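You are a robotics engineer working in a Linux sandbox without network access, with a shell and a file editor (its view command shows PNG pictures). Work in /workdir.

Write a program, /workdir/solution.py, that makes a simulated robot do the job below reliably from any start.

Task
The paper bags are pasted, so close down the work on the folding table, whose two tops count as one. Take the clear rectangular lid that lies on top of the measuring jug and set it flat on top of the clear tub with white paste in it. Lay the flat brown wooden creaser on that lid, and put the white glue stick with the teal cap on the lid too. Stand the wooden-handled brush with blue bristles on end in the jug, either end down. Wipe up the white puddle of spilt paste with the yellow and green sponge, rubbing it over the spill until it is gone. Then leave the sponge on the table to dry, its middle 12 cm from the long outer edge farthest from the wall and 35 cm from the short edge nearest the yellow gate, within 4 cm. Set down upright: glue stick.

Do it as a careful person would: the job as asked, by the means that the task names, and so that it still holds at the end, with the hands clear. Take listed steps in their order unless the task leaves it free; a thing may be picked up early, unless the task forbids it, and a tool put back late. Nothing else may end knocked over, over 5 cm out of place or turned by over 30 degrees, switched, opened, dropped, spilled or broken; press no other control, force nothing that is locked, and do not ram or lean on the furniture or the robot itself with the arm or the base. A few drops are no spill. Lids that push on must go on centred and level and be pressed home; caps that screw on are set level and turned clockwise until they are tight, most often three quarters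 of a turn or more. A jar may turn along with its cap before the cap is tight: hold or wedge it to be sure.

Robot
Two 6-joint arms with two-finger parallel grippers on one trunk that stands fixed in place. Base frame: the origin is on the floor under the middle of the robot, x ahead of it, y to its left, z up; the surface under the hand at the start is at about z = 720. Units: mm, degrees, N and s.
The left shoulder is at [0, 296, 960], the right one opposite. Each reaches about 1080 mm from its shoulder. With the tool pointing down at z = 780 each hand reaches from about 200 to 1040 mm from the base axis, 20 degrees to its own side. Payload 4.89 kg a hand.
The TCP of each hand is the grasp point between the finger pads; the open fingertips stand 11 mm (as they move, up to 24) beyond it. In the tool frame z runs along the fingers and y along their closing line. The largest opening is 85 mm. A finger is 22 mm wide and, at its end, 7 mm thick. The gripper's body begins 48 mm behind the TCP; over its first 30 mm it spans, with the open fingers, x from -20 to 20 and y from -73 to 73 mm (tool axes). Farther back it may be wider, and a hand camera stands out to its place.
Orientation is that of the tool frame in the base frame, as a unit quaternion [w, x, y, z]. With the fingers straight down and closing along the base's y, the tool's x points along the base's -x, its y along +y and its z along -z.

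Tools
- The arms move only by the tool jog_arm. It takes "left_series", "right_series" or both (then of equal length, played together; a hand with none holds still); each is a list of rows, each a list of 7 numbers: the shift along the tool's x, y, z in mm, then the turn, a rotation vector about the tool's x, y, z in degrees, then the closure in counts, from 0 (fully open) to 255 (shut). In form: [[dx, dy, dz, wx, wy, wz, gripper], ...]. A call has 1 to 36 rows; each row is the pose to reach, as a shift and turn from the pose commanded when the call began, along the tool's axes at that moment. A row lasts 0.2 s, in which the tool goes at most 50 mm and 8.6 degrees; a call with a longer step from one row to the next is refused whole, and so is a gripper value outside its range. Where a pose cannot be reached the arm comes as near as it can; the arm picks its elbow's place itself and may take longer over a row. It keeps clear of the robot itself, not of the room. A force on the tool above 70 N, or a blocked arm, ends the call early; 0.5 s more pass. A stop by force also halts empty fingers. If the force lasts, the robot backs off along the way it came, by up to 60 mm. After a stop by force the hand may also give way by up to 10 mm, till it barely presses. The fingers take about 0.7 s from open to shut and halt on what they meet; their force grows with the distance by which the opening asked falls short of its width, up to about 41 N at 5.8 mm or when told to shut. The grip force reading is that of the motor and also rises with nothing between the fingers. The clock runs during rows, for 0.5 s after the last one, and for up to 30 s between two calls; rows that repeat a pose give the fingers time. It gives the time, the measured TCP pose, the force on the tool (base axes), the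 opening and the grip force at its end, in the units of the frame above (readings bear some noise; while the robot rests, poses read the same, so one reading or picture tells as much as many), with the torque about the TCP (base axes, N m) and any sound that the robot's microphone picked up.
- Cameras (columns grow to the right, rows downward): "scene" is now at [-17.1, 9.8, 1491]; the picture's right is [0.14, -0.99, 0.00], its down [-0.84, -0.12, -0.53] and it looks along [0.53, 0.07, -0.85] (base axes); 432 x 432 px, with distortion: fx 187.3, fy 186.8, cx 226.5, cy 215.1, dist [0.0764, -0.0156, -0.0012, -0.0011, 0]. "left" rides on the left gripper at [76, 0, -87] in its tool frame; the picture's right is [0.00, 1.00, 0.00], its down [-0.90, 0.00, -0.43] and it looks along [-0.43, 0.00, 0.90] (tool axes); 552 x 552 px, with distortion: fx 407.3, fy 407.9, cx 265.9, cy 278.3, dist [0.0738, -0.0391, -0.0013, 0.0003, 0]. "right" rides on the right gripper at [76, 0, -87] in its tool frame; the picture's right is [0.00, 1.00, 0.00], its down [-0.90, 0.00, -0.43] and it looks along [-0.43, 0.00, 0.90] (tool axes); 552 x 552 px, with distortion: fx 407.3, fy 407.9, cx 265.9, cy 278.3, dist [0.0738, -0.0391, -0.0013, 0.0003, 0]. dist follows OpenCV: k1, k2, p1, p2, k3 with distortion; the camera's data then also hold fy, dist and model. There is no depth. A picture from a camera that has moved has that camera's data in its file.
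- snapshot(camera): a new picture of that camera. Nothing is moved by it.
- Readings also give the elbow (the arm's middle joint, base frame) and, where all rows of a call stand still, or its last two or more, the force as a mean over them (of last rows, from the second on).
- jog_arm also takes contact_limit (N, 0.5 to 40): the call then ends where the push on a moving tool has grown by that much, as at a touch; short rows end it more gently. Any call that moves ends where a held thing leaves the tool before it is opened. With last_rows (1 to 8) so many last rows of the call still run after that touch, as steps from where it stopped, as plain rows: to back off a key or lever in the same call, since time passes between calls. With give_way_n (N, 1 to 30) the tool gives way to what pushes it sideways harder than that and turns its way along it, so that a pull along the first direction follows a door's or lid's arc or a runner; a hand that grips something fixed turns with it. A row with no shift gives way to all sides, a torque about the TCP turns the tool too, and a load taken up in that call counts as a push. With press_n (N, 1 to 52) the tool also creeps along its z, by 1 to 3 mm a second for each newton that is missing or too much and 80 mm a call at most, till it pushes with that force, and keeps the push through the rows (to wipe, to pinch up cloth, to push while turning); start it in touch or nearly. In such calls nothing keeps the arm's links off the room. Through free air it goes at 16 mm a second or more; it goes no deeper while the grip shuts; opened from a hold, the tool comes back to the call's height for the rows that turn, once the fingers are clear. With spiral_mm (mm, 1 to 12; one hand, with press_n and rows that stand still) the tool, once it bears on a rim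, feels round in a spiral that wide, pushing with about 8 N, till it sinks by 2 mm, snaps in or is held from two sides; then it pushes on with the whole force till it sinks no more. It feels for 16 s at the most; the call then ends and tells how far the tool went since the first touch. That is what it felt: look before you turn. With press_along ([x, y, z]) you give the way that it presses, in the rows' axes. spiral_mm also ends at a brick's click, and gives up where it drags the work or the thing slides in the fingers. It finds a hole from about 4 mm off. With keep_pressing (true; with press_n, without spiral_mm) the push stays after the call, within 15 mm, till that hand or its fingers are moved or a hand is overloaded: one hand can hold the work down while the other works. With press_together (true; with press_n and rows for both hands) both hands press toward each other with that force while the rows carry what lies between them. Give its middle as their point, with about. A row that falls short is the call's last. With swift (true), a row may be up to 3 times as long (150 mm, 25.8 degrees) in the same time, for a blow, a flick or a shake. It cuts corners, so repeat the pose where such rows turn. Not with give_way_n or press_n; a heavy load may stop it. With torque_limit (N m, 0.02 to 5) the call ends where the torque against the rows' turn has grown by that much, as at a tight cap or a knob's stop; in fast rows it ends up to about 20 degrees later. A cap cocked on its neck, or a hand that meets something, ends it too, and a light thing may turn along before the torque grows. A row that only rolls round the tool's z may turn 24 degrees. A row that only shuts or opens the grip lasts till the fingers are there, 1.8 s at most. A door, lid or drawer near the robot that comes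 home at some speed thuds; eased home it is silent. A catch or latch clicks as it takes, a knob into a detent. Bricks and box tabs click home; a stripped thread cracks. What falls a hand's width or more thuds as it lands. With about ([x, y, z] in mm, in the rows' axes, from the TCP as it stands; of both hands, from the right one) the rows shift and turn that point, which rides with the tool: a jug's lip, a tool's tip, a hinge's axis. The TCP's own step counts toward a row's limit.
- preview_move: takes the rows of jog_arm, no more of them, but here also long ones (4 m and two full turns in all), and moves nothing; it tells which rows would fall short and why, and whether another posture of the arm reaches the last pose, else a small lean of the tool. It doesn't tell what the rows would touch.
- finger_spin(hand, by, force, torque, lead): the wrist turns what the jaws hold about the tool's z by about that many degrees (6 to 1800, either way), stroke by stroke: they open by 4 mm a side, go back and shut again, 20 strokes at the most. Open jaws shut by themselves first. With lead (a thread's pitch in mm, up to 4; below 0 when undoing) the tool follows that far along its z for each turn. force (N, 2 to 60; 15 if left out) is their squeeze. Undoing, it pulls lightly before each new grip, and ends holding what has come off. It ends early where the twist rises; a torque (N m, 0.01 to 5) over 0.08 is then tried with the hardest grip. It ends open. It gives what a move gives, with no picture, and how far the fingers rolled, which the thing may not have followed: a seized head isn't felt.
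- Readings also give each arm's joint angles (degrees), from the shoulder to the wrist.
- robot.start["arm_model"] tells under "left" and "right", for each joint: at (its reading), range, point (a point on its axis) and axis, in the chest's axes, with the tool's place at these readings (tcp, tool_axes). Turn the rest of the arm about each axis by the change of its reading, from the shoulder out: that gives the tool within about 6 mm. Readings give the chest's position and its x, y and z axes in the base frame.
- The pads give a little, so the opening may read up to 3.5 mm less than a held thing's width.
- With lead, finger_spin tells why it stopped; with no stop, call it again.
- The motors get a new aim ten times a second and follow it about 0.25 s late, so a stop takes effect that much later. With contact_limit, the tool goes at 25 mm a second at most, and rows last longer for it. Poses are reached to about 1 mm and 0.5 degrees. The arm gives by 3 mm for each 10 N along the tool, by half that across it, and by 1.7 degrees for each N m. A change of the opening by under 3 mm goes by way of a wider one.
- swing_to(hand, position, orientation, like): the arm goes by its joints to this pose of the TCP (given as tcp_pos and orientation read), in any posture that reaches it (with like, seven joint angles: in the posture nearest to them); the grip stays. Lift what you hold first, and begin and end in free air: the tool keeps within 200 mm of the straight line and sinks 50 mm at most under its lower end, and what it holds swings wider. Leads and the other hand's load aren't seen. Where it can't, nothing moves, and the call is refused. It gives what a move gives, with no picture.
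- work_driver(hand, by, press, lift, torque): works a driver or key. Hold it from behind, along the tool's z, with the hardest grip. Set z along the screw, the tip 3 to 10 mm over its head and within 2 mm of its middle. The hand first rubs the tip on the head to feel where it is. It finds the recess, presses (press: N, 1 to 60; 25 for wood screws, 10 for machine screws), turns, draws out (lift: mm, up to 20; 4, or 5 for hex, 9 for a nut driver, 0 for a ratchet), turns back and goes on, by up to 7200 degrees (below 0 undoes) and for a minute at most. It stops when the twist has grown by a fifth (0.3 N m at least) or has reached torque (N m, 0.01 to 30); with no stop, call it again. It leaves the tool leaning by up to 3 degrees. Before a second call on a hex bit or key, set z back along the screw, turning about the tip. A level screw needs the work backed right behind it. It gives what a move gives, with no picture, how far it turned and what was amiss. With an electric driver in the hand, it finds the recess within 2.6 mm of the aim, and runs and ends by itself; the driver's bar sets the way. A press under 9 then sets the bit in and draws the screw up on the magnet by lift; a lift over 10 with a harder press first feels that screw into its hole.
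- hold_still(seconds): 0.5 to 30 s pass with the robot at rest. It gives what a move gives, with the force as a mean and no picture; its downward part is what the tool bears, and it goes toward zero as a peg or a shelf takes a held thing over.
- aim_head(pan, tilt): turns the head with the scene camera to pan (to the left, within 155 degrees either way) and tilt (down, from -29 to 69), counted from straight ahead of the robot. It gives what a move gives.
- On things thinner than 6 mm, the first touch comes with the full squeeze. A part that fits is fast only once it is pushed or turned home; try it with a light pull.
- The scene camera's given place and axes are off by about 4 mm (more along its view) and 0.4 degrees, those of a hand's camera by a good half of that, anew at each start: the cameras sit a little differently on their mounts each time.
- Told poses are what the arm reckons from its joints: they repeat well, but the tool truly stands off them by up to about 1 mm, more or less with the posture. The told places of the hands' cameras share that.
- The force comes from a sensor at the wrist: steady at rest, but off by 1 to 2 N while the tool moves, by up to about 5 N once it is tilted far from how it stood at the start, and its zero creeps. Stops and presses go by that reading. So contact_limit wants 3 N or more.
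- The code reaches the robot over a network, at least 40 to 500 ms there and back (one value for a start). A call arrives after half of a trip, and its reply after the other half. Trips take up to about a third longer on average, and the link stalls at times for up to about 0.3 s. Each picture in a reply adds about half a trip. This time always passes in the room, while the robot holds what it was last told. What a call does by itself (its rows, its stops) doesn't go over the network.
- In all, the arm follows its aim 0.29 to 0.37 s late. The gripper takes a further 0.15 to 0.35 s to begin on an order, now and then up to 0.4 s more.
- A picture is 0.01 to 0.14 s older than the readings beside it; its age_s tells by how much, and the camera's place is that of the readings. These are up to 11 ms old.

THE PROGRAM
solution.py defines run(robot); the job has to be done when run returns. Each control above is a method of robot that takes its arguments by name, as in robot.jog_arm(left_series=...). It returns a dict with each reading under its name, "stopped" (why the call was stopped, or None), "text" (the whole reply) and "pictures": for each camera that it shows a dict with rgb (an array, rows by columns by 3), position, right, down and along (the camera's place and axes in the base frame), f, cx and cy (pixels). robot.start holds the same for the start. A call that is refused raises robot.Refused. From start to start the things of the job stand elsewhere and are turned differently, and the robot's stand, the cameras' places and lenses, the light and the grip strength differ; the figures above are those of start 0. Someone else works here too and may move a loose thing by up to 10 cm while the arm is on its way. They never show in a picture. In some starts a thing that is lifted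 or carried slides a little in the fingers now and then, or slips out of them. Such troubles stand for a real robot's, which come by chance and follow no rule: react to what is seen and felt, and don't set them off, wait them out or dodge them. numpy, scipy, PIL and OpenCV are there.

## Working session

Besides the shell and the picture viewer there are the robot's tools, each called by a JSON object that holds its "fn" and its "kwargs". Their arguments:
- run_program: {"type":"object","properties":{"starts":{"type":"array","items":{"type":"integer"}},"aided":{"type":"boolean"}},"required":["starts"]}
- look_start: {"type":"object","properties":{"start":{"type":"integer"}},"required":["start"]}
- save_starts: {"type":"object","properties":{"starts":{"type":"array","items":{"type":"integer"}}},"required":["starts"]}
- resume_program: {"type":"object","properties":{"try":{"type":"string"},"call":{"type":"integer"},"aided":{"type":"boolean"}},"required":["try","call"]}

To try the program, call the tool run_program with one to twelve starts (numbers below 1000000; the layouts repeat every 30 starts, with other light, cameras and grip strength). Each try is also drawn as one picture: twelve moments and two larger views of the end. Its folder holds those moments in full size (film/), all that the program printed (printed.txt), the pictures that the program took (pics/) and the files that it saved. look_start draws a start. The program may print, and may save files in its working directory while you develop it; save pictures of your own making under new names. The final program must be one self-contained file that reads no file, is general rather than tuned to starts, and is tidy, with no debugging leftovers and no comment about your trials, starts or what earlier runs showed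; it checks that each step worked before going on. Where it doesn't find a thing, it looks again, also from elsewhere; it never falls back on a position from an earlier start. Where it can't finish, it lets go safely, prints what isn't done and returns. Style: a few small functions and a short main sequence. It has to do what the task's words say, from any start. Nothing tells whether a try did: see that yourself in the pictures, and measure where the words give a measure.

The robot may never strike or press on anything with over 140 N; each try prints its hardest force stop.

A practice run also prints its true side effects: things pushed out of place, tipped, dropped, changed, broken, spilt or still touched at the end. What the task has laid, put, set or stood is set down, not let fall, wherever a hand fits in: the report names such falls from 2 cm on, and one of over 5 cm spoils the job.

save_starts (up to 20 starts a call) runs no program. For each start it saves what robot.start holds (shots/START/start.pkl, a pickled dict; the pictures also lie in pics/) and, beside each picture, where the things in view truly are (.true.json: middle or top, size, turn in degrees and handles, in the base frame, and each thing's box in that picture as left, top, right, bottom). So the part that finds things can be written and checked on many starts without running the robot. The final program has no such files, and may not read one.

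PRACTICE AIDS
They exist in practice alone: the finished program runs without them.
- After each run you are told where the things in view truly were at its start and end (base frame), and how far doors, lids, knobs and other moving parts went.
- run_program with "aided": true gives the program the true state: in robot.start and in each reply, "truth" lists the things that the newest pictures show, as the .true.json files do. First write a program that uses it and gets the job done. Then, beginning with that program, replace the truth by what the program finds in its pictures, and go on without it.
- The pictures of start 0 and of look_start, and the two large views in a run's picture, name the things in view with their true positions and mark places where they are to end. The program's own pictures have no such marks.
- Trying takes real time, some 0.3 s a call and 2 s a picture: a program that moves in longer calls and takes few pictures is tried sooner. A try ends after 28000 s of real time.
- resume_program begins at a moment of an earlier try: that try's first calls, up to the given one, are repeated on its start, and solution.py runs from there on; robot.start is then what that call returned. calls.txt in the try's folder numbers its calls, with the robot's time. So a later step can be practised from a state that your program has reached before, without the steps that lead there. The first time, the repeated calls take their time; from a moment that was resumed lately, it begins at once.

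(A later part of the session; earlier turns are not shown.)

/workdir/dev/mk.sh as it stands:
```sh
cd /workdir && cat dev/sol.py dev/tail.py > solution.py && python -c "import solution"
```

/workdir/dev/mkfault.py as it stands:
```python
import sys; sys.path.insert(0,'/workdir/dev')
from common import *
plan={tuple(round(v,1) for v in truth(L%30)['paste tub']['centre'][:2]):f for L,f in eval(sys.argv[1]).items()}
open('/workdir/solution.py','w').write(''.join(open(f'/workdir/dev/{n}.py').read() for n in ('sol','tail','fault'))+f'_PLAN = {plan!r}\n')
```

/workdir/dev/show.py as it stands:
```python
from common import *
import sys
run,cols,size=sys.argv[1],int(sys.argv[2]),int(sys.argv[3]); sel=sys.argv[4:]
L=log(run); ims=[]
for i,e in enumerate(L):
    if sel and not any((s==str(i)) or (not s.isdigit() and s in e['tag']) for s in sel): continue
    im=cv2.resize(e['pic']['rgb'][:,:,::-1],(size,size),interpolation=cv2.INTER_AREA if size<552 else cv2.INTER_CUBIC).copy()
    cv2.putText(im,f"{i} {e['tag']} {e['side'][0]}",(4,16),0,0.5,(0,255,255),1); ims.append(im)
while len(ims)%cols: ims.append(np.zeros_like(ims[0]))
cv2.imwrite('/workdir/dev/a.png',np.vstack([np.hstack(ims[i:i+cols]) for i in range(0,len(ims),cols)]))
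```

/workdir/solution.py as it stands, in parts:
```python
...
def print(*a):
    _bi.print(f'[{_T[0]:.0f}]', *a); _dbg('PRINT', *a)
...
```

```bash
cd /workdir && sed -i "s/t = \[x for x in robot.start\['truth'\].*/t = robot.start['left_tcp_pos']/" dev/fault.py && sed -i "s/truth(L%30)\['paste tub'\]\['centre'\]\[:2\]/start(L%30)['left_tcp_pos'][:2]/" dev/mkfault.py && python dev/mkfault.py "{1:('glue stick',.5),2:('glue stick',2),4:('creaser',.5),6:('creaser',2),9:('lid',.5),11:('lid',1),12:('brush',.5),13:('brush',2),14:('sponge',.5),16:('glue stick',.2),17:('lid',.25),19:('glue stick',.8)}" && python -c "import solution; print(solution._PLAN)"
```

```text
{(598.3, 277.9): ('glue stick', 0.5), (547.2, 121.2): ('glue stick', 2), (553.9, 316.1): ('creaser', 0.5), (528.9, 184.8): ('creaser', 2), (466.9, 86.6): ('lid', 0.5), (527.3, 190.3): ('lid', 1), (518.2, 213.0): ('brush', 0.5), (523.3, 201.0): ('brush', 2), (459.5, 117.1): ('sponge', 0.5), (528.7, 186.1): ('glue stick', 0.2), (543.8, 134.0): ('lid', 0.25), (551.4, 99.1): ('glue stick', 0.8)}
```

{"fn": "run_program", "kwargs": {"starts": [1,2,4,6,9,11,12,13,14,16,17,19], "aided": true}}

```text
start 1: the program ran to its end; ended at 305 s after 130 calls; force stops 0; side effects: none; picture: runs/017_start1/film.png
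truly, at the start (base frame, mm): tub lid middle [549.0, -307.0, 868.0], turned -95.0 degrees; paste tub middle [740.0, 144.0, 747.0], turned 83.0 degrees; wooden creaser middle [677.0, 383.0, 724.0], turned 93.0 degrees; glue stick middle [876.0, 407.0, 768.0], turned -14.0 degrees; paste brush middle [528.0, -64.0, 726.0], turned -142.0 degrees; measuring jug middle [548.0, -322.0, 792.0], turned -95.0 degrees; sponge middle [507.0, 139.0, 736.0]; folding table top [811.0, 200.0, 720.0], turned -90.0 degrees
truly, at the end (base frame, mm): tub lid middle [742.0, 144.0, 777.0], turned -97.0 degrees; paste tub middle [740.0, 144.0, 747.0], turned 83.0 degrees; wooden creaser middle [752.0, 177.0, 781.0], turned 136.0 degrees; glue stick middle [739.0, 110.0, 825.0], turned 129.0 degrees; paste brush middle [584.0, -306.0, 823.0], turned 179.0 degrees; measuring jug middle [547.0, -322.0, 792.0], turned -95.0 degrees; sponge middle [507.0, -53.0, 736.0]; folding table top [811.0, 200.0, 720.0], turned -90.0 degrees
[0] fault glue stick 0.5
[149] Trying again: the glue stick slipped out of the fingers

start 2: the program ran to its end; ended at 280 s after 112 calls; force stops 0; side effects: none; picture: runs/017_start2/film.png
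truly, at the start (base frame, mm): tub lid middle [660.0, -298.0, 868.0], turned 8.0 degrees; paste tub middle [750.0, 9.0, 747.0], turned 88.0 degrees; wooden creaser middle [714.0, 167.0, 724.0], turned 129.0 degrees; glue stick middle [839.0, 253.0, 768.0], turned -165.0 degrees; paste brush middle [458.0, -41.0, 726.0], turned -94.0 degrees; measuring jug middle [674.0, -296.0, 792.0], turned 8.0 degrees; sponge middle [587.0, 64.0, 736.0]; folding table top [861.0, 150.0, 720.0], turned -90.0 degrees
truly, at the end (base frame, mm): tub lid middle [799.0, 49.0, 777.0], turned 126.0 degrees; paste tub middle [751.0, -1.0, 747.0], turned 88.0 degrees; wooden creaser middle [714.0, 167.0, 724.0], turned 129.0 degrees; glue stick middle [839.0, 253.0, 768.0], turned -165.0 degrees; paste brush middle [695.0, -301.0, 823.0], turned 179.0 degrees; measuring jug middle [674.0, -296.0, 792.0], turned 8.0 degrees; sponge middle [559.0, -103.0, 736.0]; folding table top [861.0, 150.0, 720.0], turned -90.0 degrees
[0] fault glue stick 2
[109] Trying again: the fingers missed the creaser
[112] Not done: creaser on the lid (the lid is not on the tub)
[120] Not done: glue stick on the lid (the lid is not on the tub)

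start 4: the program ran to its end; ended at 347 s after 132 calls; force stops 0; side effects: none; picture: runs/017_start4/film.png
truly, at the start (base frame, mm): tub lid middle [666.0, -245.0, 868.0], turned -101.0 degrees; paste tub middle [738.0, 96.0, 747.0], turned -106.0 degrees; wooden creaser middle [619.0, 519.0, 724.0], turned -177.0 degrees; glue stick middle [775.0, 404.0, 768.0], turned 103.0 degrees; paste brush middle [442.0, -189.0, 726.0], turned 82.0 degrees; measuring jug middle [663.0, -259.0, 792.0], turned -101.0 degrees; sponge middle [582.0, 120.0, 736.0]; folding table top [811.0, 200.0, 720.0], turned -90.0 degrees
truly, at the end (base frame, mm): tub lid middle [739.0, 97.0, 777.0], turned -106.0 degrees; paste tub middle [738.0, 96.0, 747.0], turned -106.0 degrees; wooden creaser middle [732.0, 66.0, 781.0], turned 126.0 degrees; glue stick middle [727.0, 153.0, 825.0], turned 148.0 degrees; paste brush middle [701.0, -245.0, 823.0], turned -179.0 degrees; measuring jug middle [663.0, -259.0, 792.0], turned -101.0 degrees; sponge middle [503.0, -47.0, 736.0]; folding table top [811.0, 200.0, 720.0], turned -90.0 degrees
[0] fault creaser 0.5
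[133] Trying again: the creaser slipped out of the fingers

start 6: the program ran to its end; ended at 316 s after 132 calls; force stops 0; side effects: none; picture: runs/017_start6/film.png
truly, at the start (base frame, mm): tub lid middle [673.0, -374.0, 868.0], turned 150.0 degrees; paste tub middle [706.0, -125.0, 747.0], turned 101.0 degrees; wooden creaser middle [620.0, 100.0, 724.0], turned -88.0 degrees; glue stick middle [771.0, 328.0, 768.0], turned -31.0 degrees; paste brush middle [521.0, -106.0, 726.0], turned 47.0 degrees; measuring jug middle [660.0, -367.0, 792.0], turned 150.0 degrees; sponge middle [490.0, 99.0, 736.0]; folding table top [861.0, 150.0, 720.0], turned -90.0 degrees
truly, at the end (base frame, mm): tub lid middle [705.0, -125.0, 777.0], turned 100.0 degrees; paste tub middle [706.0, -125.0, 747.0], turned 101.0 degrees; wooden creaser middle [705.0, -152.0, 781.0], turned -25.0 degrees; glue stick middle [668.0, -79.0, 825.0], turned 17.0 degrees; paste brush middle [710.0, -381.0, 822.0], turned 168.0 degrees; measuring jug middle [660.0, -366.0, 792.0], turned 150.0 degrees; sponge middle [550.0, -100.0, 736.0]; folding table top [861.0, 150.0, 720.0], turned -90.0 degrees
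[0] fault creaser 2
[0] fault glue stick 0.2
[142] Trying again: the glue stick slipped out of the fingers

start 9: the program ran to its end; ended at 549 s after 229 calls; force stops 0; side effects: tub lid was dropped, not set down; tub lid was let fall 13 cm into its place; picture: runs/017_start9/film.png
truly, at the start (base frame, mm): tub lid middle [610.0, -305.0, 868.0], turned 102.0 degrees; paste tub middle [623.0, -9.0, 747.0], turned 46.0 degrees; wooden creaser middle [610.0, 227.0, 724.0], turned -124.0 degrees; glue stick middle [805.0, 292.0, 768.0], turned 79.0 degrees; paste brush middle [443.0, -344.0, 726.0], turned 78.0 degrees; measuring jug middle [607.0, -291.0, 792.0], turned 102.0 degrees; sponge middle [451.0, -150.0, 736.0]; folding table top [761.0, 100.0, 720.0], turned -90.0 degrees
truly, at the end (base frame, mm): tub lid middle [626.0, -169.0, 751.0], turned 175.0 degrees; paste tub middle [623.0, -9.0, 747.0], turned 46.0 degrees; wooden creaser middle [610.0, 227.0, 724.0], turned -124.0 degrees; glue stick middle [805.0, 292.0, 768.0], turned 79.0 degrees; paste brush middle [644.0, -307.0, 822.0], turned 178.0 degrees; measuring jug middle [606.0, -291.0, 792.0], turned 102.0 degrees; sponge middle [459.0, -153.0, 736.0]; folding table top [761.0, 100.0, 720.0], turned -90.0 degrees
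[0] fault lid 0.5
[86] Trying again: the lid slipped out of the fingers
[120] Trying again: the lid was not found
[184] Trying again: the lid was not found
[216] Trying again: the lid was not found
[264] Trying again: the lid was not found
[326] Trying again: the lid was not found
[357] Trying again: the lid was not found
[404] Trying again: the lid was not found
[420] Not done: lid on the tub (it did not work in several tries)
[420] Not done: creaser on the lid (the lid is not on the tub)
[420] Not done: glue stick on the lid (the lid is not on the tub)

start 11: the program ran to its end; ended at 331 s after 142 calls; force stops 0; side effects: tub lid was dropped, not set down; tub lid was let fall 9 cm into its place; picture: runs/017_start11/film.png
truly, at the start (base frame, mm): tub lid middle [581.0, -322.0, 868.0], turned -122.0 degrees; paste tub middle [721.0, 52.0, 747.0], turned -89.0 degrees; wooden creaser middle [580.0, 259.0, 724.0], turned -131.0 degrees; glue stick middle [684.0, 211.0, 768.0], turned -155.0 degrees; paste brush middle [542.0, -37.0, 726.0], turned 43.0 degrees; measuring jug middle [573.0, -335.0, 792.0], turned -122.0 degrees; sponge middle [367.0, -23.0, 736.0]; folding table top [761.0, 100.0, 720.0], turned -90.0 degrees
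truly, at the end (base frame, mm): tub lid middle [720.0, 52.0, 777.0], turned -88.0 degrees; paste tub middle [721.0, 52.0, 747.0], turned -89.0 degrees; wooden creaser middle [718.0, 25.0, 781.0], turned -67.0 degrees; glue stick middle [694.0, 102.0, 825.0], turned -83.0 degrees; paste brush middle [621.0, -332.0, 826.0], turned 166.0 degrees; measuring jug middle [573.0, -335.0, 792.0], turned -122.0 degrees; sponge middle [456.0, -152.0, 736.0]; folding table top [761.0, 100.0, 720.0], turned -90.0 degrees
[0] fault lid 1
[80] Trying again: the lid slipped out of the fingers

start 12: the program ran to its end; ended at 321 s after 131 calls; force stops 0; side effects: none; picture: runs/017_start12/film.png
truly, at the start (base frame, mm): tub lid middle [641.0, -220.0, 868.0], turned -92.0 degrees; paste tub middle [753.0, 47.0, 747.0], turned 122.0 degrees; wooden creaser middle [658.0, 258.0, 724.0], turned -18.0 degrees; glue stick middle [812.0, 231.0, 768.0], turned -68.0 degrees; paste brush middle [503.0, -307.0, 726.0], turned 76.0 degrees; measuring jug middle [640.0, -235.0, 792.0], turned -92.0 degrees; sponge middle [435.0, 115.0, 736.0]; folding table top [811.0, 200.0, 720.0], turned -90.0 degrees
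truly, at the end (base frame, mm): tub lid middle [755.0, 48.0, 777.0], turned -58.0 degrees; paste tub middle [753.0, 47.0, 747.0], turned 122.0 degrees; wooden creaser middle [736.0, 70.0, 781.0], turned -37.0 degrees; glue stick middle [805.0, 14.0, 825.0], turned -97.0 degrees; paste brush middle [675.0, -207.0, 824.0], turned 15.0 degrees; measuring jug middle [641.0, -234.0, 792.0], turned -90.0 degrees; sponge middle [506.0, -46.0, 736.0]; folding table top [811.0, 200.0, 720.0], turned -90.0 degrees
[0] fault brush 0.5
[189] Trying again: the brush slipped out of the fingers

start 13: the program ran to its end; ended at 463 s after 252 calls; force stops 0; side effects: none; picture: runs/017_start13/film.png
truly, at the start (base frame, mm): tub lid middle [617.0, -299.0, 868.0], turned -90.0 degrees; paste tub middle [720.0, 10.0, 747.0], turned -90.0 degrees; wooden creaser middle [644.0, 385.0, 724.0], turned 171.0 degrees; glue stick middle [941.0, 427.0, 768.0], turned -24.0 degrees; paste brush middle [466.0, -149.0, 726.0], turned 54.0 degrees; measuring jug middle [617.0, -314.0, 792.0], turned -90.0 degrees; sponge middle [584.0, 17.0, 736.0]; folding table top [811.0, 150.0, 720.0], turned -90.0 degrees
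truly, at the end (base frame, mm): tub lid middle [722.0, 10.0, 777.0], turned -91.0 degrees; paste tub middle [720.0, 10.0, 747.0], turned -90.0 degrees; wooden creaser middle [723.0, 34.0, 781.0], turned 142.0 degrees; glue stick middle [698.0, -45.0, 825.0], turned -85.0 degrees; paste brush middle [623.0, -298.0, 870.0], turned -180.0 degrees; measuring jug middle [617.0, -314.0, 792.0], turned -90.0 degrees; sponge middle [503.0, -101.0, 736.0]; folding table top [811.0, 150.0, 720.0], turned -90.0 degrees
[0] fault brush 2
[192] Trying again: the brush slipped out of the fingers
[219] Trying again: the brush was not found
[247] Trying again: the brush was not found
[275] Trying again: the brush was not found
[302] Trying again: the brush was not found
[330] Trying again: the brush was not found
[358] Trying again: the brush was not found
[385] Trying again: the brush was not found
[392] Not done: brush in the jug (it did not work in several tries)

start 14: the program ran to its end; ended at 365 s after 132 calls; force stops 0; side effects: none; picture: runs/017_start14/film.png
truly, at the start (base frame, mm): tub lid middle [676.0, -425.0, 868.0], turned 91.0 degrees; paste tub middle [735.0, -57.0, 747.0], turned -132.0 degrees; wooden creaser middle [622.0, 304.0, 724.0], turned 124.0 degrees; glue stick middle [866.0, 318.0, 768.0], turned 72.0 degrees; paste brush middle [514.0, -236.0, 726.0], turned 48.0 degrees; measuring jug middle [676.0, -411.0, 792.0], turned 91.0 degrees; sponge middle [489.0, -30.0, 736.0]; folding table top [861.0, 100.0, 720.0], turned -90.0 degrees
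truly, at the end (base frame, mm): tub lid middle [734.0, -56.0, 777.0], turned 48.0 degrees; paste tub middle [735.0, -57.0, 747.0], turned -132.0 degrees; wooden creaser middle [756.0, -37.0, 781.0], turned 130.0 degrees; glue stick middle [679.0, -80.0, 825.0], turned -59.0 degrees; paste brush middle [710.0, -434.0, 822.0], turned 163.0 degrees; measuring jug middle [676.0, -411.0, 792.0], turned 91.0 degrees; sponge middle [554.0, -151.0, 736.0]; folding table top [861.0, 100.0, 720.0], turned -90.0 degrees
[0] fault sponge 0.5
[280] Trying again: the sponge slipped out of the fingers

start 16: the program ran to its end; ended at 591 s after 209 calls; force stops 0; side effects: glue stick tipped; picture: runs/017_start16/film.png
truly, at the start (base frame, mm): tub lid middle [692.0, -332.0, 868.0], turned 176.0 degrees; paste tub middle [793.0, 40.0, 747.0], turned -158.0 degrees; wooden creaser middle [625.0, 391.0, 724.0], turned -77.0 degrees; glue stick middle [863.0, 259.0, 768.0], turned -88.0 degrees; paste brush middle [472.0, -8.0, 726.0], turned 92.0 degrees; measuring jug middle [677.0, -331.0, 792.0], turned 176.0 degrees; sponge middle [578.0, 19.0, 736.0]; folding table top [861.0, 150.0, 720.0], turned -90.0 degrees
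truly, at the end (base frame, mm): tub lid middle [793.0, 41.0, 777.0], turned -158.0 degrees; paste tub middle [793.0, 40.0, 747.0], turned -158.0 degrees; wooden creaser middle [766.0, 33.0, 781.0], turned -74.0 degrees; glue stick middle [873.0, 167.0, 732.0], turned 25.0 degrees; paste brush middle [729.0, -341.0, 822.0], turned 166.0 degrees; measuring jug middle [677.0, -331.0, 792.0], turned 176.0 degrees; sponge middle [558.0, -100.0, 736.0]; folding table top [861.0, 150.0, 720.0], turned -90.0 degrees
[0] fault creaser 2
[0] fault glue stick 0.2
[163] Trying again: the glue stick slipped out of the fingers
[201] Trying again: the lid was not found
[254] Trying again: the lid was not found
[312] Trying again: the glue stick did not come down where it should
[371] Trying again: the lid was not found
[423] Trying again: the lid was not found
[449] Not done: glue stick on the lid (no hand can take the glue stick to its place)

start 17: the program ran to its end; ended at 384 s after 142 calls; force stops 0; side effects: none; picture: runs/017_start17/film.png
truly, at the start (base frame, mm): tub lid middle [528.0, -370.0, 868.0], turned -165.0 degrees; paste tub middle [767.0, -9.0, 747.0], turned -103.0 degrees; wooden creaser middle [877.0, 228.0, 724.0], turned -80.0 degrees; glue stick middle [961.0, 261.0, 768.0], turned -85.0 degrees; paste brush middle [463.0, -174.0, 726.0], turned -95.0 degrees; measuring jug middle [514.0, -374.0, 792.0], turned -165.0 degrees; sponge middle [518.0, 40.0, 736.0]; folding table top [811.0, 100.0, 720.0], turned -90.0 degrees
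truly, at the end (base frame, mm): tub lid middle [766.0, -11.0, 777.0], turned 77.0 degrees; paste tub middle [767.0, -9.0, 747.0], turned -103.0 degrees; wooden creaser middle [776.0, 16.0, 781.0], turned 162.0 degrees; glue stick middle [730.0, -57.0, 825.0], turned -103.0 degrees; paste brush middle [558.0, -393.0, 822.0], turned 150.0 degrees; measuring jug middle [512.0, -380.0, 792.0], turned -168.0 degrees; sponge middle [504.0, -149.0, 736.0]; folding table top [811.0, 100.0, 720.0], turned -90.0 degrees
[0] fault lid 0.25
[89] Trying again: the lid slipped out of the fingers

start 19: the program ran to its end; ended at 328 s after 130 calls; force stops 0; side effects: none; picture: runs/017_start19/film.png
truly, at the start (base frame, mm): tub lid middle [651.0, -345.0, 868.0], turned -99.0 degrees; paste tub middle [647.0, 17.0, 747.0], turned 90.0 degrees; wooden creaser middle [582.0, 336.0, 724.0], turned 7.0 degrees; glue stick middle [961.0, 264.0, 768.0], turned -71.0 degrees; paste brush middle [414.0, -67.0, 726.0], turned -77.0 degrees; measuring jug middle [649.0, -360.0, 792.0], turned -99.0 degrees; sponge middle [581.0, -139.0, 736.0]; folding table top [811.0, 100.0, 720.0], turned -90.0 degrees
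truly, at the end (base frame, mm): tub lid middle [645.0, 17.0, 777.0], turned -90.0 degrees; paste tub middle [647.0, 17.0, 747.0], turned 90.0 degrees; wooden creaser middle [644.0, 46.0, 781.0], turned -36.0 degrees; glue stick middle [617.0, -39.0, 825.0], turned -123.0 degrees; paste brush middle [686.0, -344.0, 822.0], turned 179.0 degrees; measuring jug middle [649.0, -360.0, 792.0], turned -99.0 degrees; sponge middle [506.0, -146.0, 736.0]; folding table top [811.0, 100.0, 720.0], turned -90.0 degrees
[0] fault glue stick 0.8
[158] Trying again: the glue stick slipped out of the fingers
```

```bash
cd /workdir && sh dev/mk.sh; sed -n '/spot creaser/,/Not done: creaser/p' runs/017_start2/debug.txt | tail -24 | cut -c1-250; echo; sed -n '/INJECTED/,+45p' runs/017_start11/debug.txt | cut -c1-170; cd dev; python show.py 017_start2 3 480 $(grep -o "PIC [0-9]*" ../runs/017_start2/debug.txt | cut -c5- | sed -n '14,19p')
```

```text
[96]   PIC 13 #39 find/close_up/look
[96] spot tub form0 score 2.00 [748.0, 5.3, 720.0, 87.6, 0.0]
[96] spot lid form0 score 1.64 [747.3, 4.7, 773.0, 88.2, 0.0]
[96]   PIC 14 #40 find/close_up/look
[96] spot tub form0 score 2.01 [748.1, 5.2, 720.0, 87.7, 0.0]
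[96] spot lid form0 score 1.63 [747.3, 4.6, 773.0, 88.3, 0.0]
[96] spot creaser NONE
[100]     #41 l 7 rows  -> [766.7, 157.5, 978.4, -10.4, -13.2] F [-0.1, 0.1, -0.5] w 85.1 0.0  
[100]   PIC 15 #42 find/close_up/look
[100] spot creaser form0 score 2.64 [708.7, 166.2, 720.0, 164.0, 0.0]
[100] plan_grip creaser left cost 2771 [722.5, 163.3, 739.4, -16.0, 10.0] gaps [  0.  -4.  inf  53. 143.  39. 140.] w67
[103]     #43 l 11 rows  -> [723.3, 163.5, 788.5, -16.0, 9.9] F [0.2, -0.2, 0.2] w 85.1 0.0  
[103]   PIC 16 #44 put/pick/approach
[103] still_there creaser True [(3.32, 1.6)]
[106]     #45 l 11 rows {'contact_limit': 4} -> [723.5, 163.3, 748.9, -16.0, 10.1] F [0.3, -0.4, -0.6] w 85.1 0.1 stopped in row 2 (left hand): the force on the tool changed by as much as was asked; the commanded pose now li 
[106] feel_down 15.9
[107]     #46 l 2 rows  -> [723.3, 163.3, 749.0, -16.0, 10.1] F [0.2, -0.5, -0.8] w 85.1 0.2  
[109]     #47 l 3 rows  -> [714.3, 165.3, 798.3, -15.9, 10.3] F [-0.1, -0.4, -0.3] w 85.1 0.1  
[109] PRINT Trying again: the fingers missed the creaser
[112]     #48 l 11 rows  -> [773.2, -4.1, 984.7, -21.8, -7.1] F [-0.3, 0.5, -0.5] w 85.1 0.0  
[112]   PIC 17 #49 find/close_up/look
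[112] spot tub form0 score 2.02 [748.9, -4.8, 720.0, 87.9, 0.0]
[112] spot lid form0 score 1.60 [797.6, 45.2, 773.0, 125.6, 0.0]
[112] PRINT Not done: creaser on the lid (the lid is not on the tub)

[79] INJECTED DROP [655.9, 49.4, 912.0, 91.3, 0.2]
[80]     #35 r 2 rows  -> [655.9, 49.4, 912.0, 91.3, 0.2] F [0.1, -0.2, 0.2] w 0.0 23.3  
[80] PRINT Trying again: the lid slipped out of the fingers
[82]     #36 r 2 rows  -> [655.9, 49.4, 912.0, 91.3, 0.2] F [0.1, 0.0, 0.2] w 26.0 0.0  
[84]     #37 r 4 rows  -> [655.8, 49.3, 962.1, 91.3, 0.2] F [-0.2, 0.2, -1.1] w 26.0 0.1  
[88]     #38 r 16 rows  -> [417.0, -457.4, 1081.7, -0.3, 0.2] F [-0.1, 0.2, -0.6] w 85.1 0.1  
[91]     #39 l 15 rows  -> [746.0, 41.6, 984.1, -19.1, -7.0] F [-0.3, 1.2, -0.2] w 85.1 0.2  
[91]   PIC 12 #40 find/close_up/look
[91] spot tub form0 score 2.05 [721.1, 52.3, 720.0, 91.1, 0.0]
[91] spot lid form0 score 1.66 [713.1, 52.0, 773.0, 89.8, 0.0]
[93]     #41 l 4 rows  -> [764.5, 34.5, 978.2, -19.0, -13.0] F [-0.1, 1.0, -0.2] w 85.1 0.0  
[93]   PIC 13 #42 find/close_up/look
[93] spot lid form0 score 1.78 [712.5, 51.7, 773.0, 89.9, 0.0]
[93] plan_grip lid left cost 1739 [777.5, 51.6, 800.6, -90.1, 0.0] gaps [  4.  inf 135.  56. 109.  inf -11.] w2
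[98]     #43 l 16 rows  -> [694.5, 0.1, 978.4, -109.3, -13.2] F [0.2, 0.7, 0.3] w 85.1 0.1  
[98]   PIC 14 #44 find/close_up/look
[98] spot lid form0 score 1.79 [716.0, 50.7, 773.0, 89.8, 0.0]
[105]     #45 l 24 rows  -> [730.6, 94.5, 978.3, 56.3, -13.1] F [-0.4, 0.6, 0.3] w 85.1 0.2  
[106]     #46 l 4 rows  -> [734.0, 101.8, 977.8, 71.2, -13.1] F [-1.3, 1.1, 0.2] w 85.1 0.0  
[106]   PIC 15 #47 find/close_up/look
[106] spot lid form0 score 1.78 [711.8, 48.4, 773.0, 89.9, 0.0]
[106] true_camera [1.8, -1.6, 0.0]
[111]     #48 l 16 rows  -> [746.4, 44.0, 983.9, -19.1, -7.1] F [-0.4, 0.4, -0.1] w 85.1 0.0  
[111]   PIC 16 #49 find/close_up/look
[111] spot tub form0 score 2.06 [722.7, 50.3, 720.0, 91.1, 0.0]
[113]     #50 l 4 rows  -> [763.2, 29.8, 978.1, -19.2, -12.9] F [-0.6, 0.6, -0.2] w 85.1 0.0  
[113]   PIC 17 #51 find/close_up/look
[113] spot lid form0 score 1.76 [714.0, 49.7, 773.0, 89.7, 0.0]
[113] plan_grip lid left cost 1725 [779.0, 49.3, 800.6, -90.3, 0.0] gaps [  4.  inf 137.  58. 111.  inf -10.] w2
[118]     #52 l 15 rows  -> [778.7, 49.4, 850.8, -90.3, -0.1] F [-0.1, 0.1, 0.9] w 26.0 0.0  
[118]   PIC 18 #53 put/pick/approach
[118] still_there lid True [(1.33, 0.7)]
[122]     #54 l 10 rows {'contact_limit': 4} -> [779.2, 49.5, 800.1, -90.2, -0.1] F [-0.2, 1.0, 1.7] w 26.0 0.1 stopped in row 9 (left hand): the force on the tool change
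[122] feel_down 0.0
[123]     #55 l 2 rows  -> [779.1, 49.5, 800.3, -90.6, -0.2] F [-0.5, 0.5, 0.8] w 26.4 0.1  
[125]     #56 l 2 rows  -> [779.3, 49.4, 800.8, -90.6, -0.1] F [0.0, 0.8, 1.0] w 2.5 23.9  
[128]     #57 l 9 rows  -> [787.6, 51.7, 844.6, -89.0, 0.0] F [0.0, 0.9, 0.1] w 2.5 23.4  
[128]   PIC 19 #58 put/lower/approach
[128] still_there tub True [(1.8, 1.6)]
[131]     #59 l 15 rows {'contact_limit': 4} -> [788.0, 51.5, 800.6, -88.5, -0.1] F [-0.1, 0.3, 1.3] w 2.5 22.8 stopped in row 10 (left hand): the force on the tool chang
[131] feel_down -0.0
[133]     #60 l 2 rows  -> [788.1, 51.6, 800.6, -88.5, -0.1] F [-0.2, 0.3, 0.2] w 26.0 0.0  
[135]     #61 l 4 rows  -> [787.9, 51.3, 849.9, -88.5, 0.1] F [-0.6, 0.9, 0.2] w 26.0 0.0  
[138]     #62 l 15 rows  -> [747.5, 41.6, 985.4, -19.3, -6.6] F [-0.2, 0.4, -0.5] w 85.1 0.1  
[138]   PIC 20 #63 find/close_up/look
[138] spot tub form0 score 2.03 [722.7, 50.2, 720.0, 90.8, 0.0]
```

View /workdir/dev/a.png

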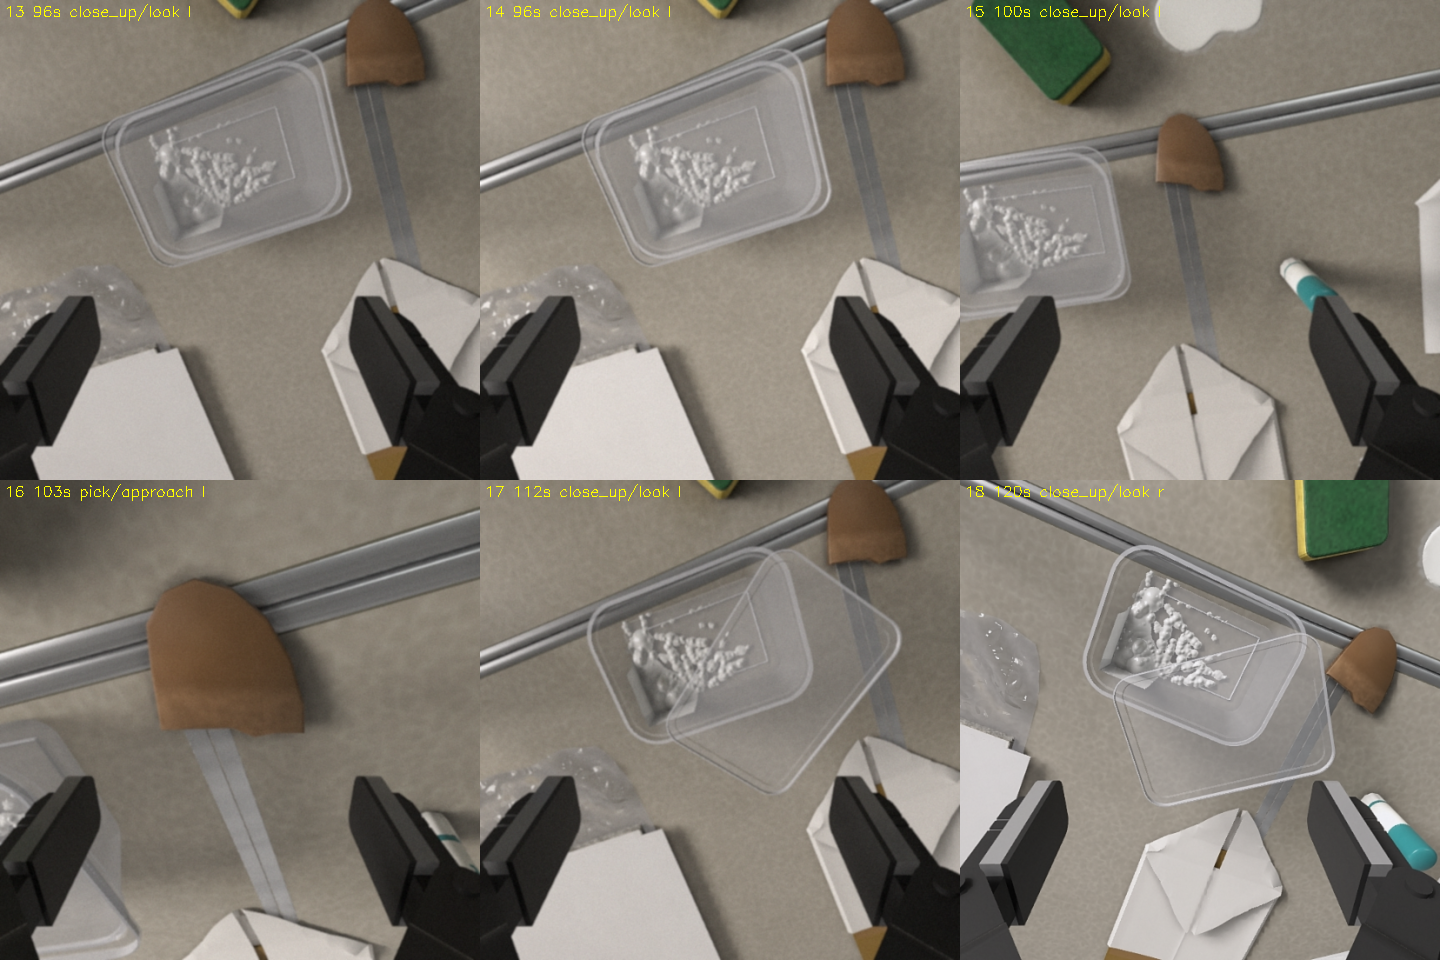

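```bash
cd /workdir && sed -n '/INJECTED/,/Not done/p' runs/017_start16/debug.txt | cut -c1-200 | head -130
```

```text
[161] INJECTED DROP [855.0, 223.9, 904.1, -1.6, -0.1]
[163]     #65 l 2 rows  -> [855.0, 223.9, 904.1, -1.6, -0.1] F [0.1, 0.3, 0.1] w 0.0 34.0  
[163] PRINT Trying again: the glue stick slipped out of the fingers
[165]     #66 l 2 rows  -> [855.0, 223.9, 904.1, -1.6, -0.1] F [0.0, 0.6, 0.2] w 55.0 0.1  
[166]     #67 l 3 rows  -> [855.1, 223.5, 954.6, -1.6, -0.0] F [0.0, 0.1, -0.3] w 55.0 0.0  
[169]     #68 l 8 rows  -> [788.7, 42.0, 991.0, -17.8, -0.9] F [-0.3, 0.3, 0.0] w 85.1 0.1  
[169]   PIC 22 #69 find/close_up/look
[169] spot tub form0 score 2.02 [791.1, 40.9, 720.0, 22.2, 0.0]
[169] spot lid form0 score 1.87 [791.2, 41.6, 773.0, 22.0, 0.0]
[169] spot glue stick form1 score 3.11 [920.1, 125.2, 720.0, 122.0, 0.0]
[172]     #70 l 6 rows  -> [888.1, 131.3, 1000.1, -10.8, 4.9] F [0.0, -0.4, -0.1] w 85.1 0.1  
[172]   PIC 23 #71 find/close_up/look
[172] spot glue stick form1 score 2.34 [919.1, 124.3, 720.0, 118.0, 0.0]
[172] plan_grip glue stick left cost 2116 [903.0, 154.6, 747.6, 118.0, -45.0] gaps [10.  3. inf 70. inf inf -1.] w25
[180]     #72 l 25 rows  -> [901.7, 153.8, 796.7, 118.1, -44.8] F [-0.8, -1.3, 0.2] w 55.0 0.0  
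[180]   PIC 24 #73 put/pick/approach
[180] still_there glue stick True [(5.59, 4.6), (0.25, 37.9)]
[184]     #74 l 7 rows {'contact_limit': 4} -> [903.9, 154.5, 747.8, 118.2, -45.2] F [-0.9, -1.3, -0.2] w 55.0 0.0  
[184] feel_down None
[186]     #75 l 2 rows  -> [903.9, 154.5, 747.9, 118.2, -45.2] F [-1.3, -1.1, -0.2] w 25.0 43.8  
[193]     #76 l 26 rows  -> [699.4, 123.5, 897.5, -8.3, -45.1] F [1.3, 0.2, -0.7] w 25.0 44.1  
[193]   PIC 25 #77 put/lower/approach
[193] still_there lid False [(0.82, 11.0)]
[197]     #78 l 12 rows  -> [788.5, 42.7, 992.2, -18.1, -1.0] F [-0.4, 0.0, -0.3] w 25.0 43.6  
[197]   PIC 26 #79 find/close_up/look
[197] spot lid NONE
[201]     #80 l 10 rows  -> [703.4, 69.4, 1179.5, -17.7, 5.2] F [-0.4, 0.2, -0.8] w 25.0 44.2  
[201]   PIC 27 #81 approach/find/look
[201] spot lid NONE
[201] PRINT Trying again: the lid was not found
[208]     #82 l 25 rows  -> [903.5, 154.7, 777.3, 117.8, -45.2] F [-1.4, -0.9, -0.5] w 25.0 43.8  
[212]     #83 l 15 rows {'contact_limit': 4} -> [904.6, 154.9, 748.0, 118.3, -45.3] F [-1.2, -1.4, 1.0] w 25.0 43.7 stopped in row 10 (left hand): the force on the tool changed by as much as was asked
[212] feel_down 0.1
[214]     #84 l 2 rows  -> [904.6, 154.9, 748.0, 118.3, -45.3] F [-0.8, -1.2, -0.4] w 55.0 0.1  
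[216]     #85 l 4 rows  -> [887.8, 186.2, 783.0, 118.3, -45.1] F [-0.6, -1.6, -0.6] w 55.0 0.1  
[222]     #86 l 27 rows  -> [789.4, 41.5, 992.3, -17.8, -1.1] F [0.1, 0.3, -0.2] w 85.1 0.1  
[222]   PIC 28 #87 find/close_up/look
[222] spot tub form0 score 2.03 [791.1, 40.8, 720.0, 22.2, 0.0]
[222] spot lid form0 score 1.87 [791.1, 41.4, 773.0, 22.0, 0.0]
[222] spot glue stick form1 score 2.45 [917.7, 124.1, 720.0, 118.0, 0.0]
[226]     #88 l 6 rows  -> [884.5, 130.2, 999.8, -10.5, 5.2] F [0.0, -0.1, 0.0] w 85.1 0.0  
[226]   PIC 29 #89 find/close_up/look
[226] spot glue stick form1 score 2.51 [918.5, 124.3, 720.0, 118.0, 0.0]
[226] plan_grip glue stick left cost 2128 [902.4, 154.6, 747.6, 118.0, -45.0] gaps [10.  4. inf 69. inf inf -2.] w25
[232]     #90 l 25 rows  -> [902.8, 154.8, 797.5, 117.8, -44.7] F [-1.0, -1.4, 0.2] w 55.0 0.0  
[232]   PIC 30 #91 put/pick/approach
[232] still_there glue stick True [(6.03, 4.8), (1.63, 79.4)]
[237]     #92 l 7 rows {'contact_limit': 4} -> [902.9, 154.5, 747.7, 117.8, -45.4] F [-1.0, -1.4, 0.1] w 55.0 0.1  
[237] feel_down None
[239]     #93 l 2 rows  -> [902.9, 154.5, 747.8, 118.0, -45.3] F [-1.0, -1.0, -0.2] w 25.0 43.9  
[245]     #94 l 26 rows  -> [687.6, 93.3, 897.4, -7.7, -45.3] F [1.6, -0.1, -0.4] w 25.0 43.2  
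[245]   PIC 31 #95 put/lower/approach
[245] still_there lid False [(1.6, 32.8), (0.67, 8.8)]
[249]     #96 l 12 rows  -> [788.7, 41.6, 992.1, -18.2, -0.9] F [-0.1, 0.0, -0.3] w 25.0 44.0  
[249]   PIC 32 #97 find/close_up/look
[249] spot lid NONE
[254]     #98 l 10 rows  -> [702.7, 69.2, 1179.9, -18.2, 5.1] F [-0.2, -0.2, -0.5] w 25.0 43.8  
[254]   PIC 33 #99 approach/find/look
[254] spot lid NONE
[254] PRINT Trying again: the lid was not found
[262]     #100 l 25 rows  -> [902.4, 154.5, 777.6, 117.9, -45.6] F [-0.9, -0.8, 0.0] w 25.0 43.6  
[266]     #101 l 15 rows {'contact_limit': 4} -> [903.7, 154.4, 747.7, 118.3, -45.1] F [-0.9, -1.0, 0.7] w 25.0 44.2 stopped in row 10 (left hand): the force on the tool changed by as much as was aske
[266] feel_down -0.1
[268]     #102 l 2 rows  -> [902.7, 154.3, 747.7, 118.4, -45.1] F [-0.6, -1.1, -0.3] w 55.0 0.1  
[269]     #103 l 3 rows  -> [886.2, 185.5, 782.6, 118.4, -45.1] F [-1.1, -1.5, -0.3] w 55.0 0.1  
[276]     #104 l 27 rows  -> [788.9, 42.2, 992.1, -18.4, -1.2] F [0.2, 0.3, 0.0] w 85.1 0.1  
[276]   PIC 34 #105 find/close_up/look
[276] spot tub form0 score 2.03 [790.9, 41.0, 720.0, 22.2, 0.0]
[276] spot lid form0 score 1.86 [791.2, 41.6, 773.0, 22.0, 0.0]
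[276] spot glue stick form1 score 2.88 [916.6, 123.9, 720.0, 118.0, 0.0]
[279]     #106 l 6 rows  -> [883.1, 130.3, 1000.4, -10.3, 5.1] F [-0.1, 0.0, 0.0] w 85.1 0.0  
[279]   PIC 35 #107 find/close_up/look
[279] spot glue stick form1 score 2.68 [916.7, 123.5, 720.0, 116.0, 0.0]
[279] plan_grip glue stick left cost 2142 [901.6, 154.4, 747.6, 116.0, -45.0] gaps [ 9.  5. inf 66. inf inf -3.] w25
[286]     #108 l 25 rows  -> [902.6, 154.1, 797.5, 115.8, -45.0] F [-0.7, -0.9, 0.0] w 55.0 0.1  
[286]   PIC 36 #109 put/pick/approach
[286] still_there glue stick True [(5.58, 4.3), (0.25, 38.3)]
[291]     #110 l 7 rows {'contact_limit': 4} -> [901.3, 154.5, 747.9, 116.0, -45.0] F [-0.9, -1.0, 0.0] w 55.0 0.1  
[291] feel_down None
[293]     #111 l 2 rows  -> [901.3, 154.5, 747.9, 115.9, -44.9] F [-0.9, -1.0, 0.1] w 25.0 43.7  
[300]     #112 l 30 rows  -> [692.6, 77.3, 897.7, -53.8, -45.2] F [0.8, 1.2, -0.6] w 25.0 43.3  
[303]     #113 l 8 rows  -> [777.9, 16.6, 898.1, -97.8, -44.8] F [0.7, 0.7, -0.5] w 25.0 44.2  
[303]   PIC 37 #114 put/lower/approach
[303] still_there lid True [(1.23, 2.3), (0.92, 9.5)]
[307]     #115 l 14 rows  -> [852.6, 53.9, 883.9, -98.1, 45.0] F [-0.8, -1.2, -0.5] w 25.0 44.3  
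[312]     #116 l 15 rows {'contact_limit': 4} -> [853.1, 53.6, 847.8, -97.7, 44.9] F [-0.1, -0.9, -0.8] w 25.0 43.7  
[312] feel_down None
[312] PRINT Trying again: the glue stick did not come down where it should
[318]     #117 l 26 rows  -> [877.5, 127.3, 912.5, 53.6, -19.1] F [0.1, -0.2, 0.1] w 25.0 43.9  
[322]     #118 l 15 rows  -> [901.7, 154.7, 778.5, 115.9, -44.9] F [-1.1, -1.3, -0.2] w 25.0 43.9  
[325]     #119 l 15 rows {'contact_limit': 4} -> [901.3, 154.4, 748.0, 115.9, -44.9] F [-1.3, -1.1, 1.4] w 25.0 43.7 stopped in row 9 (left hand): the force on the tool changed by as much as was asked
[325] feel_down 0.1
[327]     #120 l 2 rows  -> [901.4, 154.5, 748.1, 115.9, -44.8] F [-1.2, -1.5, -0.1] w 55.0 0.0  
[329]     #121 l 3 rows  -> [885.6, 186.5, 783.1, 116.1, -44.9] F [-1.1, -1.2, -0.9] w 55.0 0.1  
[335]     #122 l 26 rows  -> [788.6, 41.6, 991.8, -18.4, -1.1] F [0.0, 0.1, -0.3] w 85.1 0.0  
[335]   PIC 38 #123 find/close_up/look
[335] spot tub form0 score 2.03 [790.8, 40.8, 720.0, 22.2, 0.0]
[335] spot lid form0 score 1.85 [790.9, 41.5, 773.0, 22.0, 0.0]
[335] spot glue stick form1 score 3.00 [913.7, 123.0, 720.0, 116.0, 0.0]
[339]     #124 l 6 rows  -> [880.6, 130.0, 1000.3, -10.6, 5.1] F [-0.3, 0.3, 0.1] w 85.1 0.0  
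[339]   PIC 39 #125 find/close_up/look
[339] spot glue stick form1 score 2.63 [914.4, 123.0, 720.0, 116.0, 0.0]
[339] plan_grip glue stick left cost 2202 [899.3, 153.8, 747.6, 116.0, -45.0] gaps [ 7.  6. inf 64. inf inf -3.] w25
[345]     #126 l 25 rows  -> [899.6, 153.3, 798.0, 116.1, -44.9] F [-0.8, -0.9, -0.2] w 55.0 0.1  
[345]   PIC 40 #127 put/pick/approach
[345] still_there glue stick True [(5.95, 5.0), (0.26, 37.8)]
[350]     #128 l 7 rows {'contact_limit': 4} -> [898.9, 153.5, 747.5, 116.1, -45.3] F [-0.8, -1.3, 0.0] w 55.0 0.0  
[350] feel_down None
[352]     #129 l 2 rows  -> [898.9, 153.5, 747.5, 116.1, -45.3] F [-1.1, -1.3, 0.0] w 25.0 44.1  
[359]     #130 l 30 rows  -> [707.8, 100.0, 897.3, -53.8, -45.5] F [1.1, 0.4, -1.0] w 25.0 44.0  
[362]     #131 l 8 rows  -> [803.8, 44.3, 898.2, -97.8, -44.9] F [0.4, 0.8, -0.6] w 25.0 43.2  
[362]   PIC 41 #132 put/lower/approach
[362] still_there lid False [(1.62, 8.1), (1.3, 6.2)]
[365]     #133 l 10 rows  -> [783.6, -12.4, 978.7, -98.4, -12.8] F [0.2, 0.5, -0.4] w 25.0 43.0  
[365]   PIC 42 #134 find/close_up/look
[365] spot lid NONE
[371]     #135 l 14 rows  -> [703.8, 69.8, 1180.1, -18.0, 4.5] F [-0.1, -0.1, -0.6] w 25.0 43.7  
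[371]   PIC 43 #136 approach/find/look
[371] spot lid NONE
[371] PRINT Trying again: the lid was not found
[378]     #137 l 25 rows  -> [900.8, 154.6, 778.6, 116.4, -45.4] F [-1.0, -1.1, -0.3] w 25.0 43.7  
[382]     #138 l 15 rows {'contact_limit': 4} -> [899.0, 154.2, 747.7, 116.5, -45.3] F [-1.2, -1.0, 1.4] w 25.0 44.1 stopped in row 10 (left hand): the force on the tool changed by as much as was aske
[382] feel_down 0.2
[384]     #139 l 2 rows  -> [899.0, 153.1, 747.7, 116.0, -45.3] F [-1.0, -1.3, -0.3] w 55.0 0.2  
[386]     #140 l 4 rows  -> [883.0, 185.5, 782.4, 116.0, -45.4] F [-0.6, -0.9, -0.5] w 55.0 0.0  
[392]     #141 l 26 rows  -> [789.0, 41.4, 992.2, -17.9, -1.2] F [0.4, 0.2, 0.2] w 85.1 0.0  
[392]   PIC 44 #142 find/close_up/look
[392] spot tub form0 score 2.02 [791.0, 41.0, 720.0, 22.1, 0.0]
[392] spot lid form0 score 1.85 [791.2, 41.6, 773.0, 22.0, 0.0]
[392] spot glue stick form1 score 2.93 [910.7, 121.5, 720.0, 116.0, 0.0]
```

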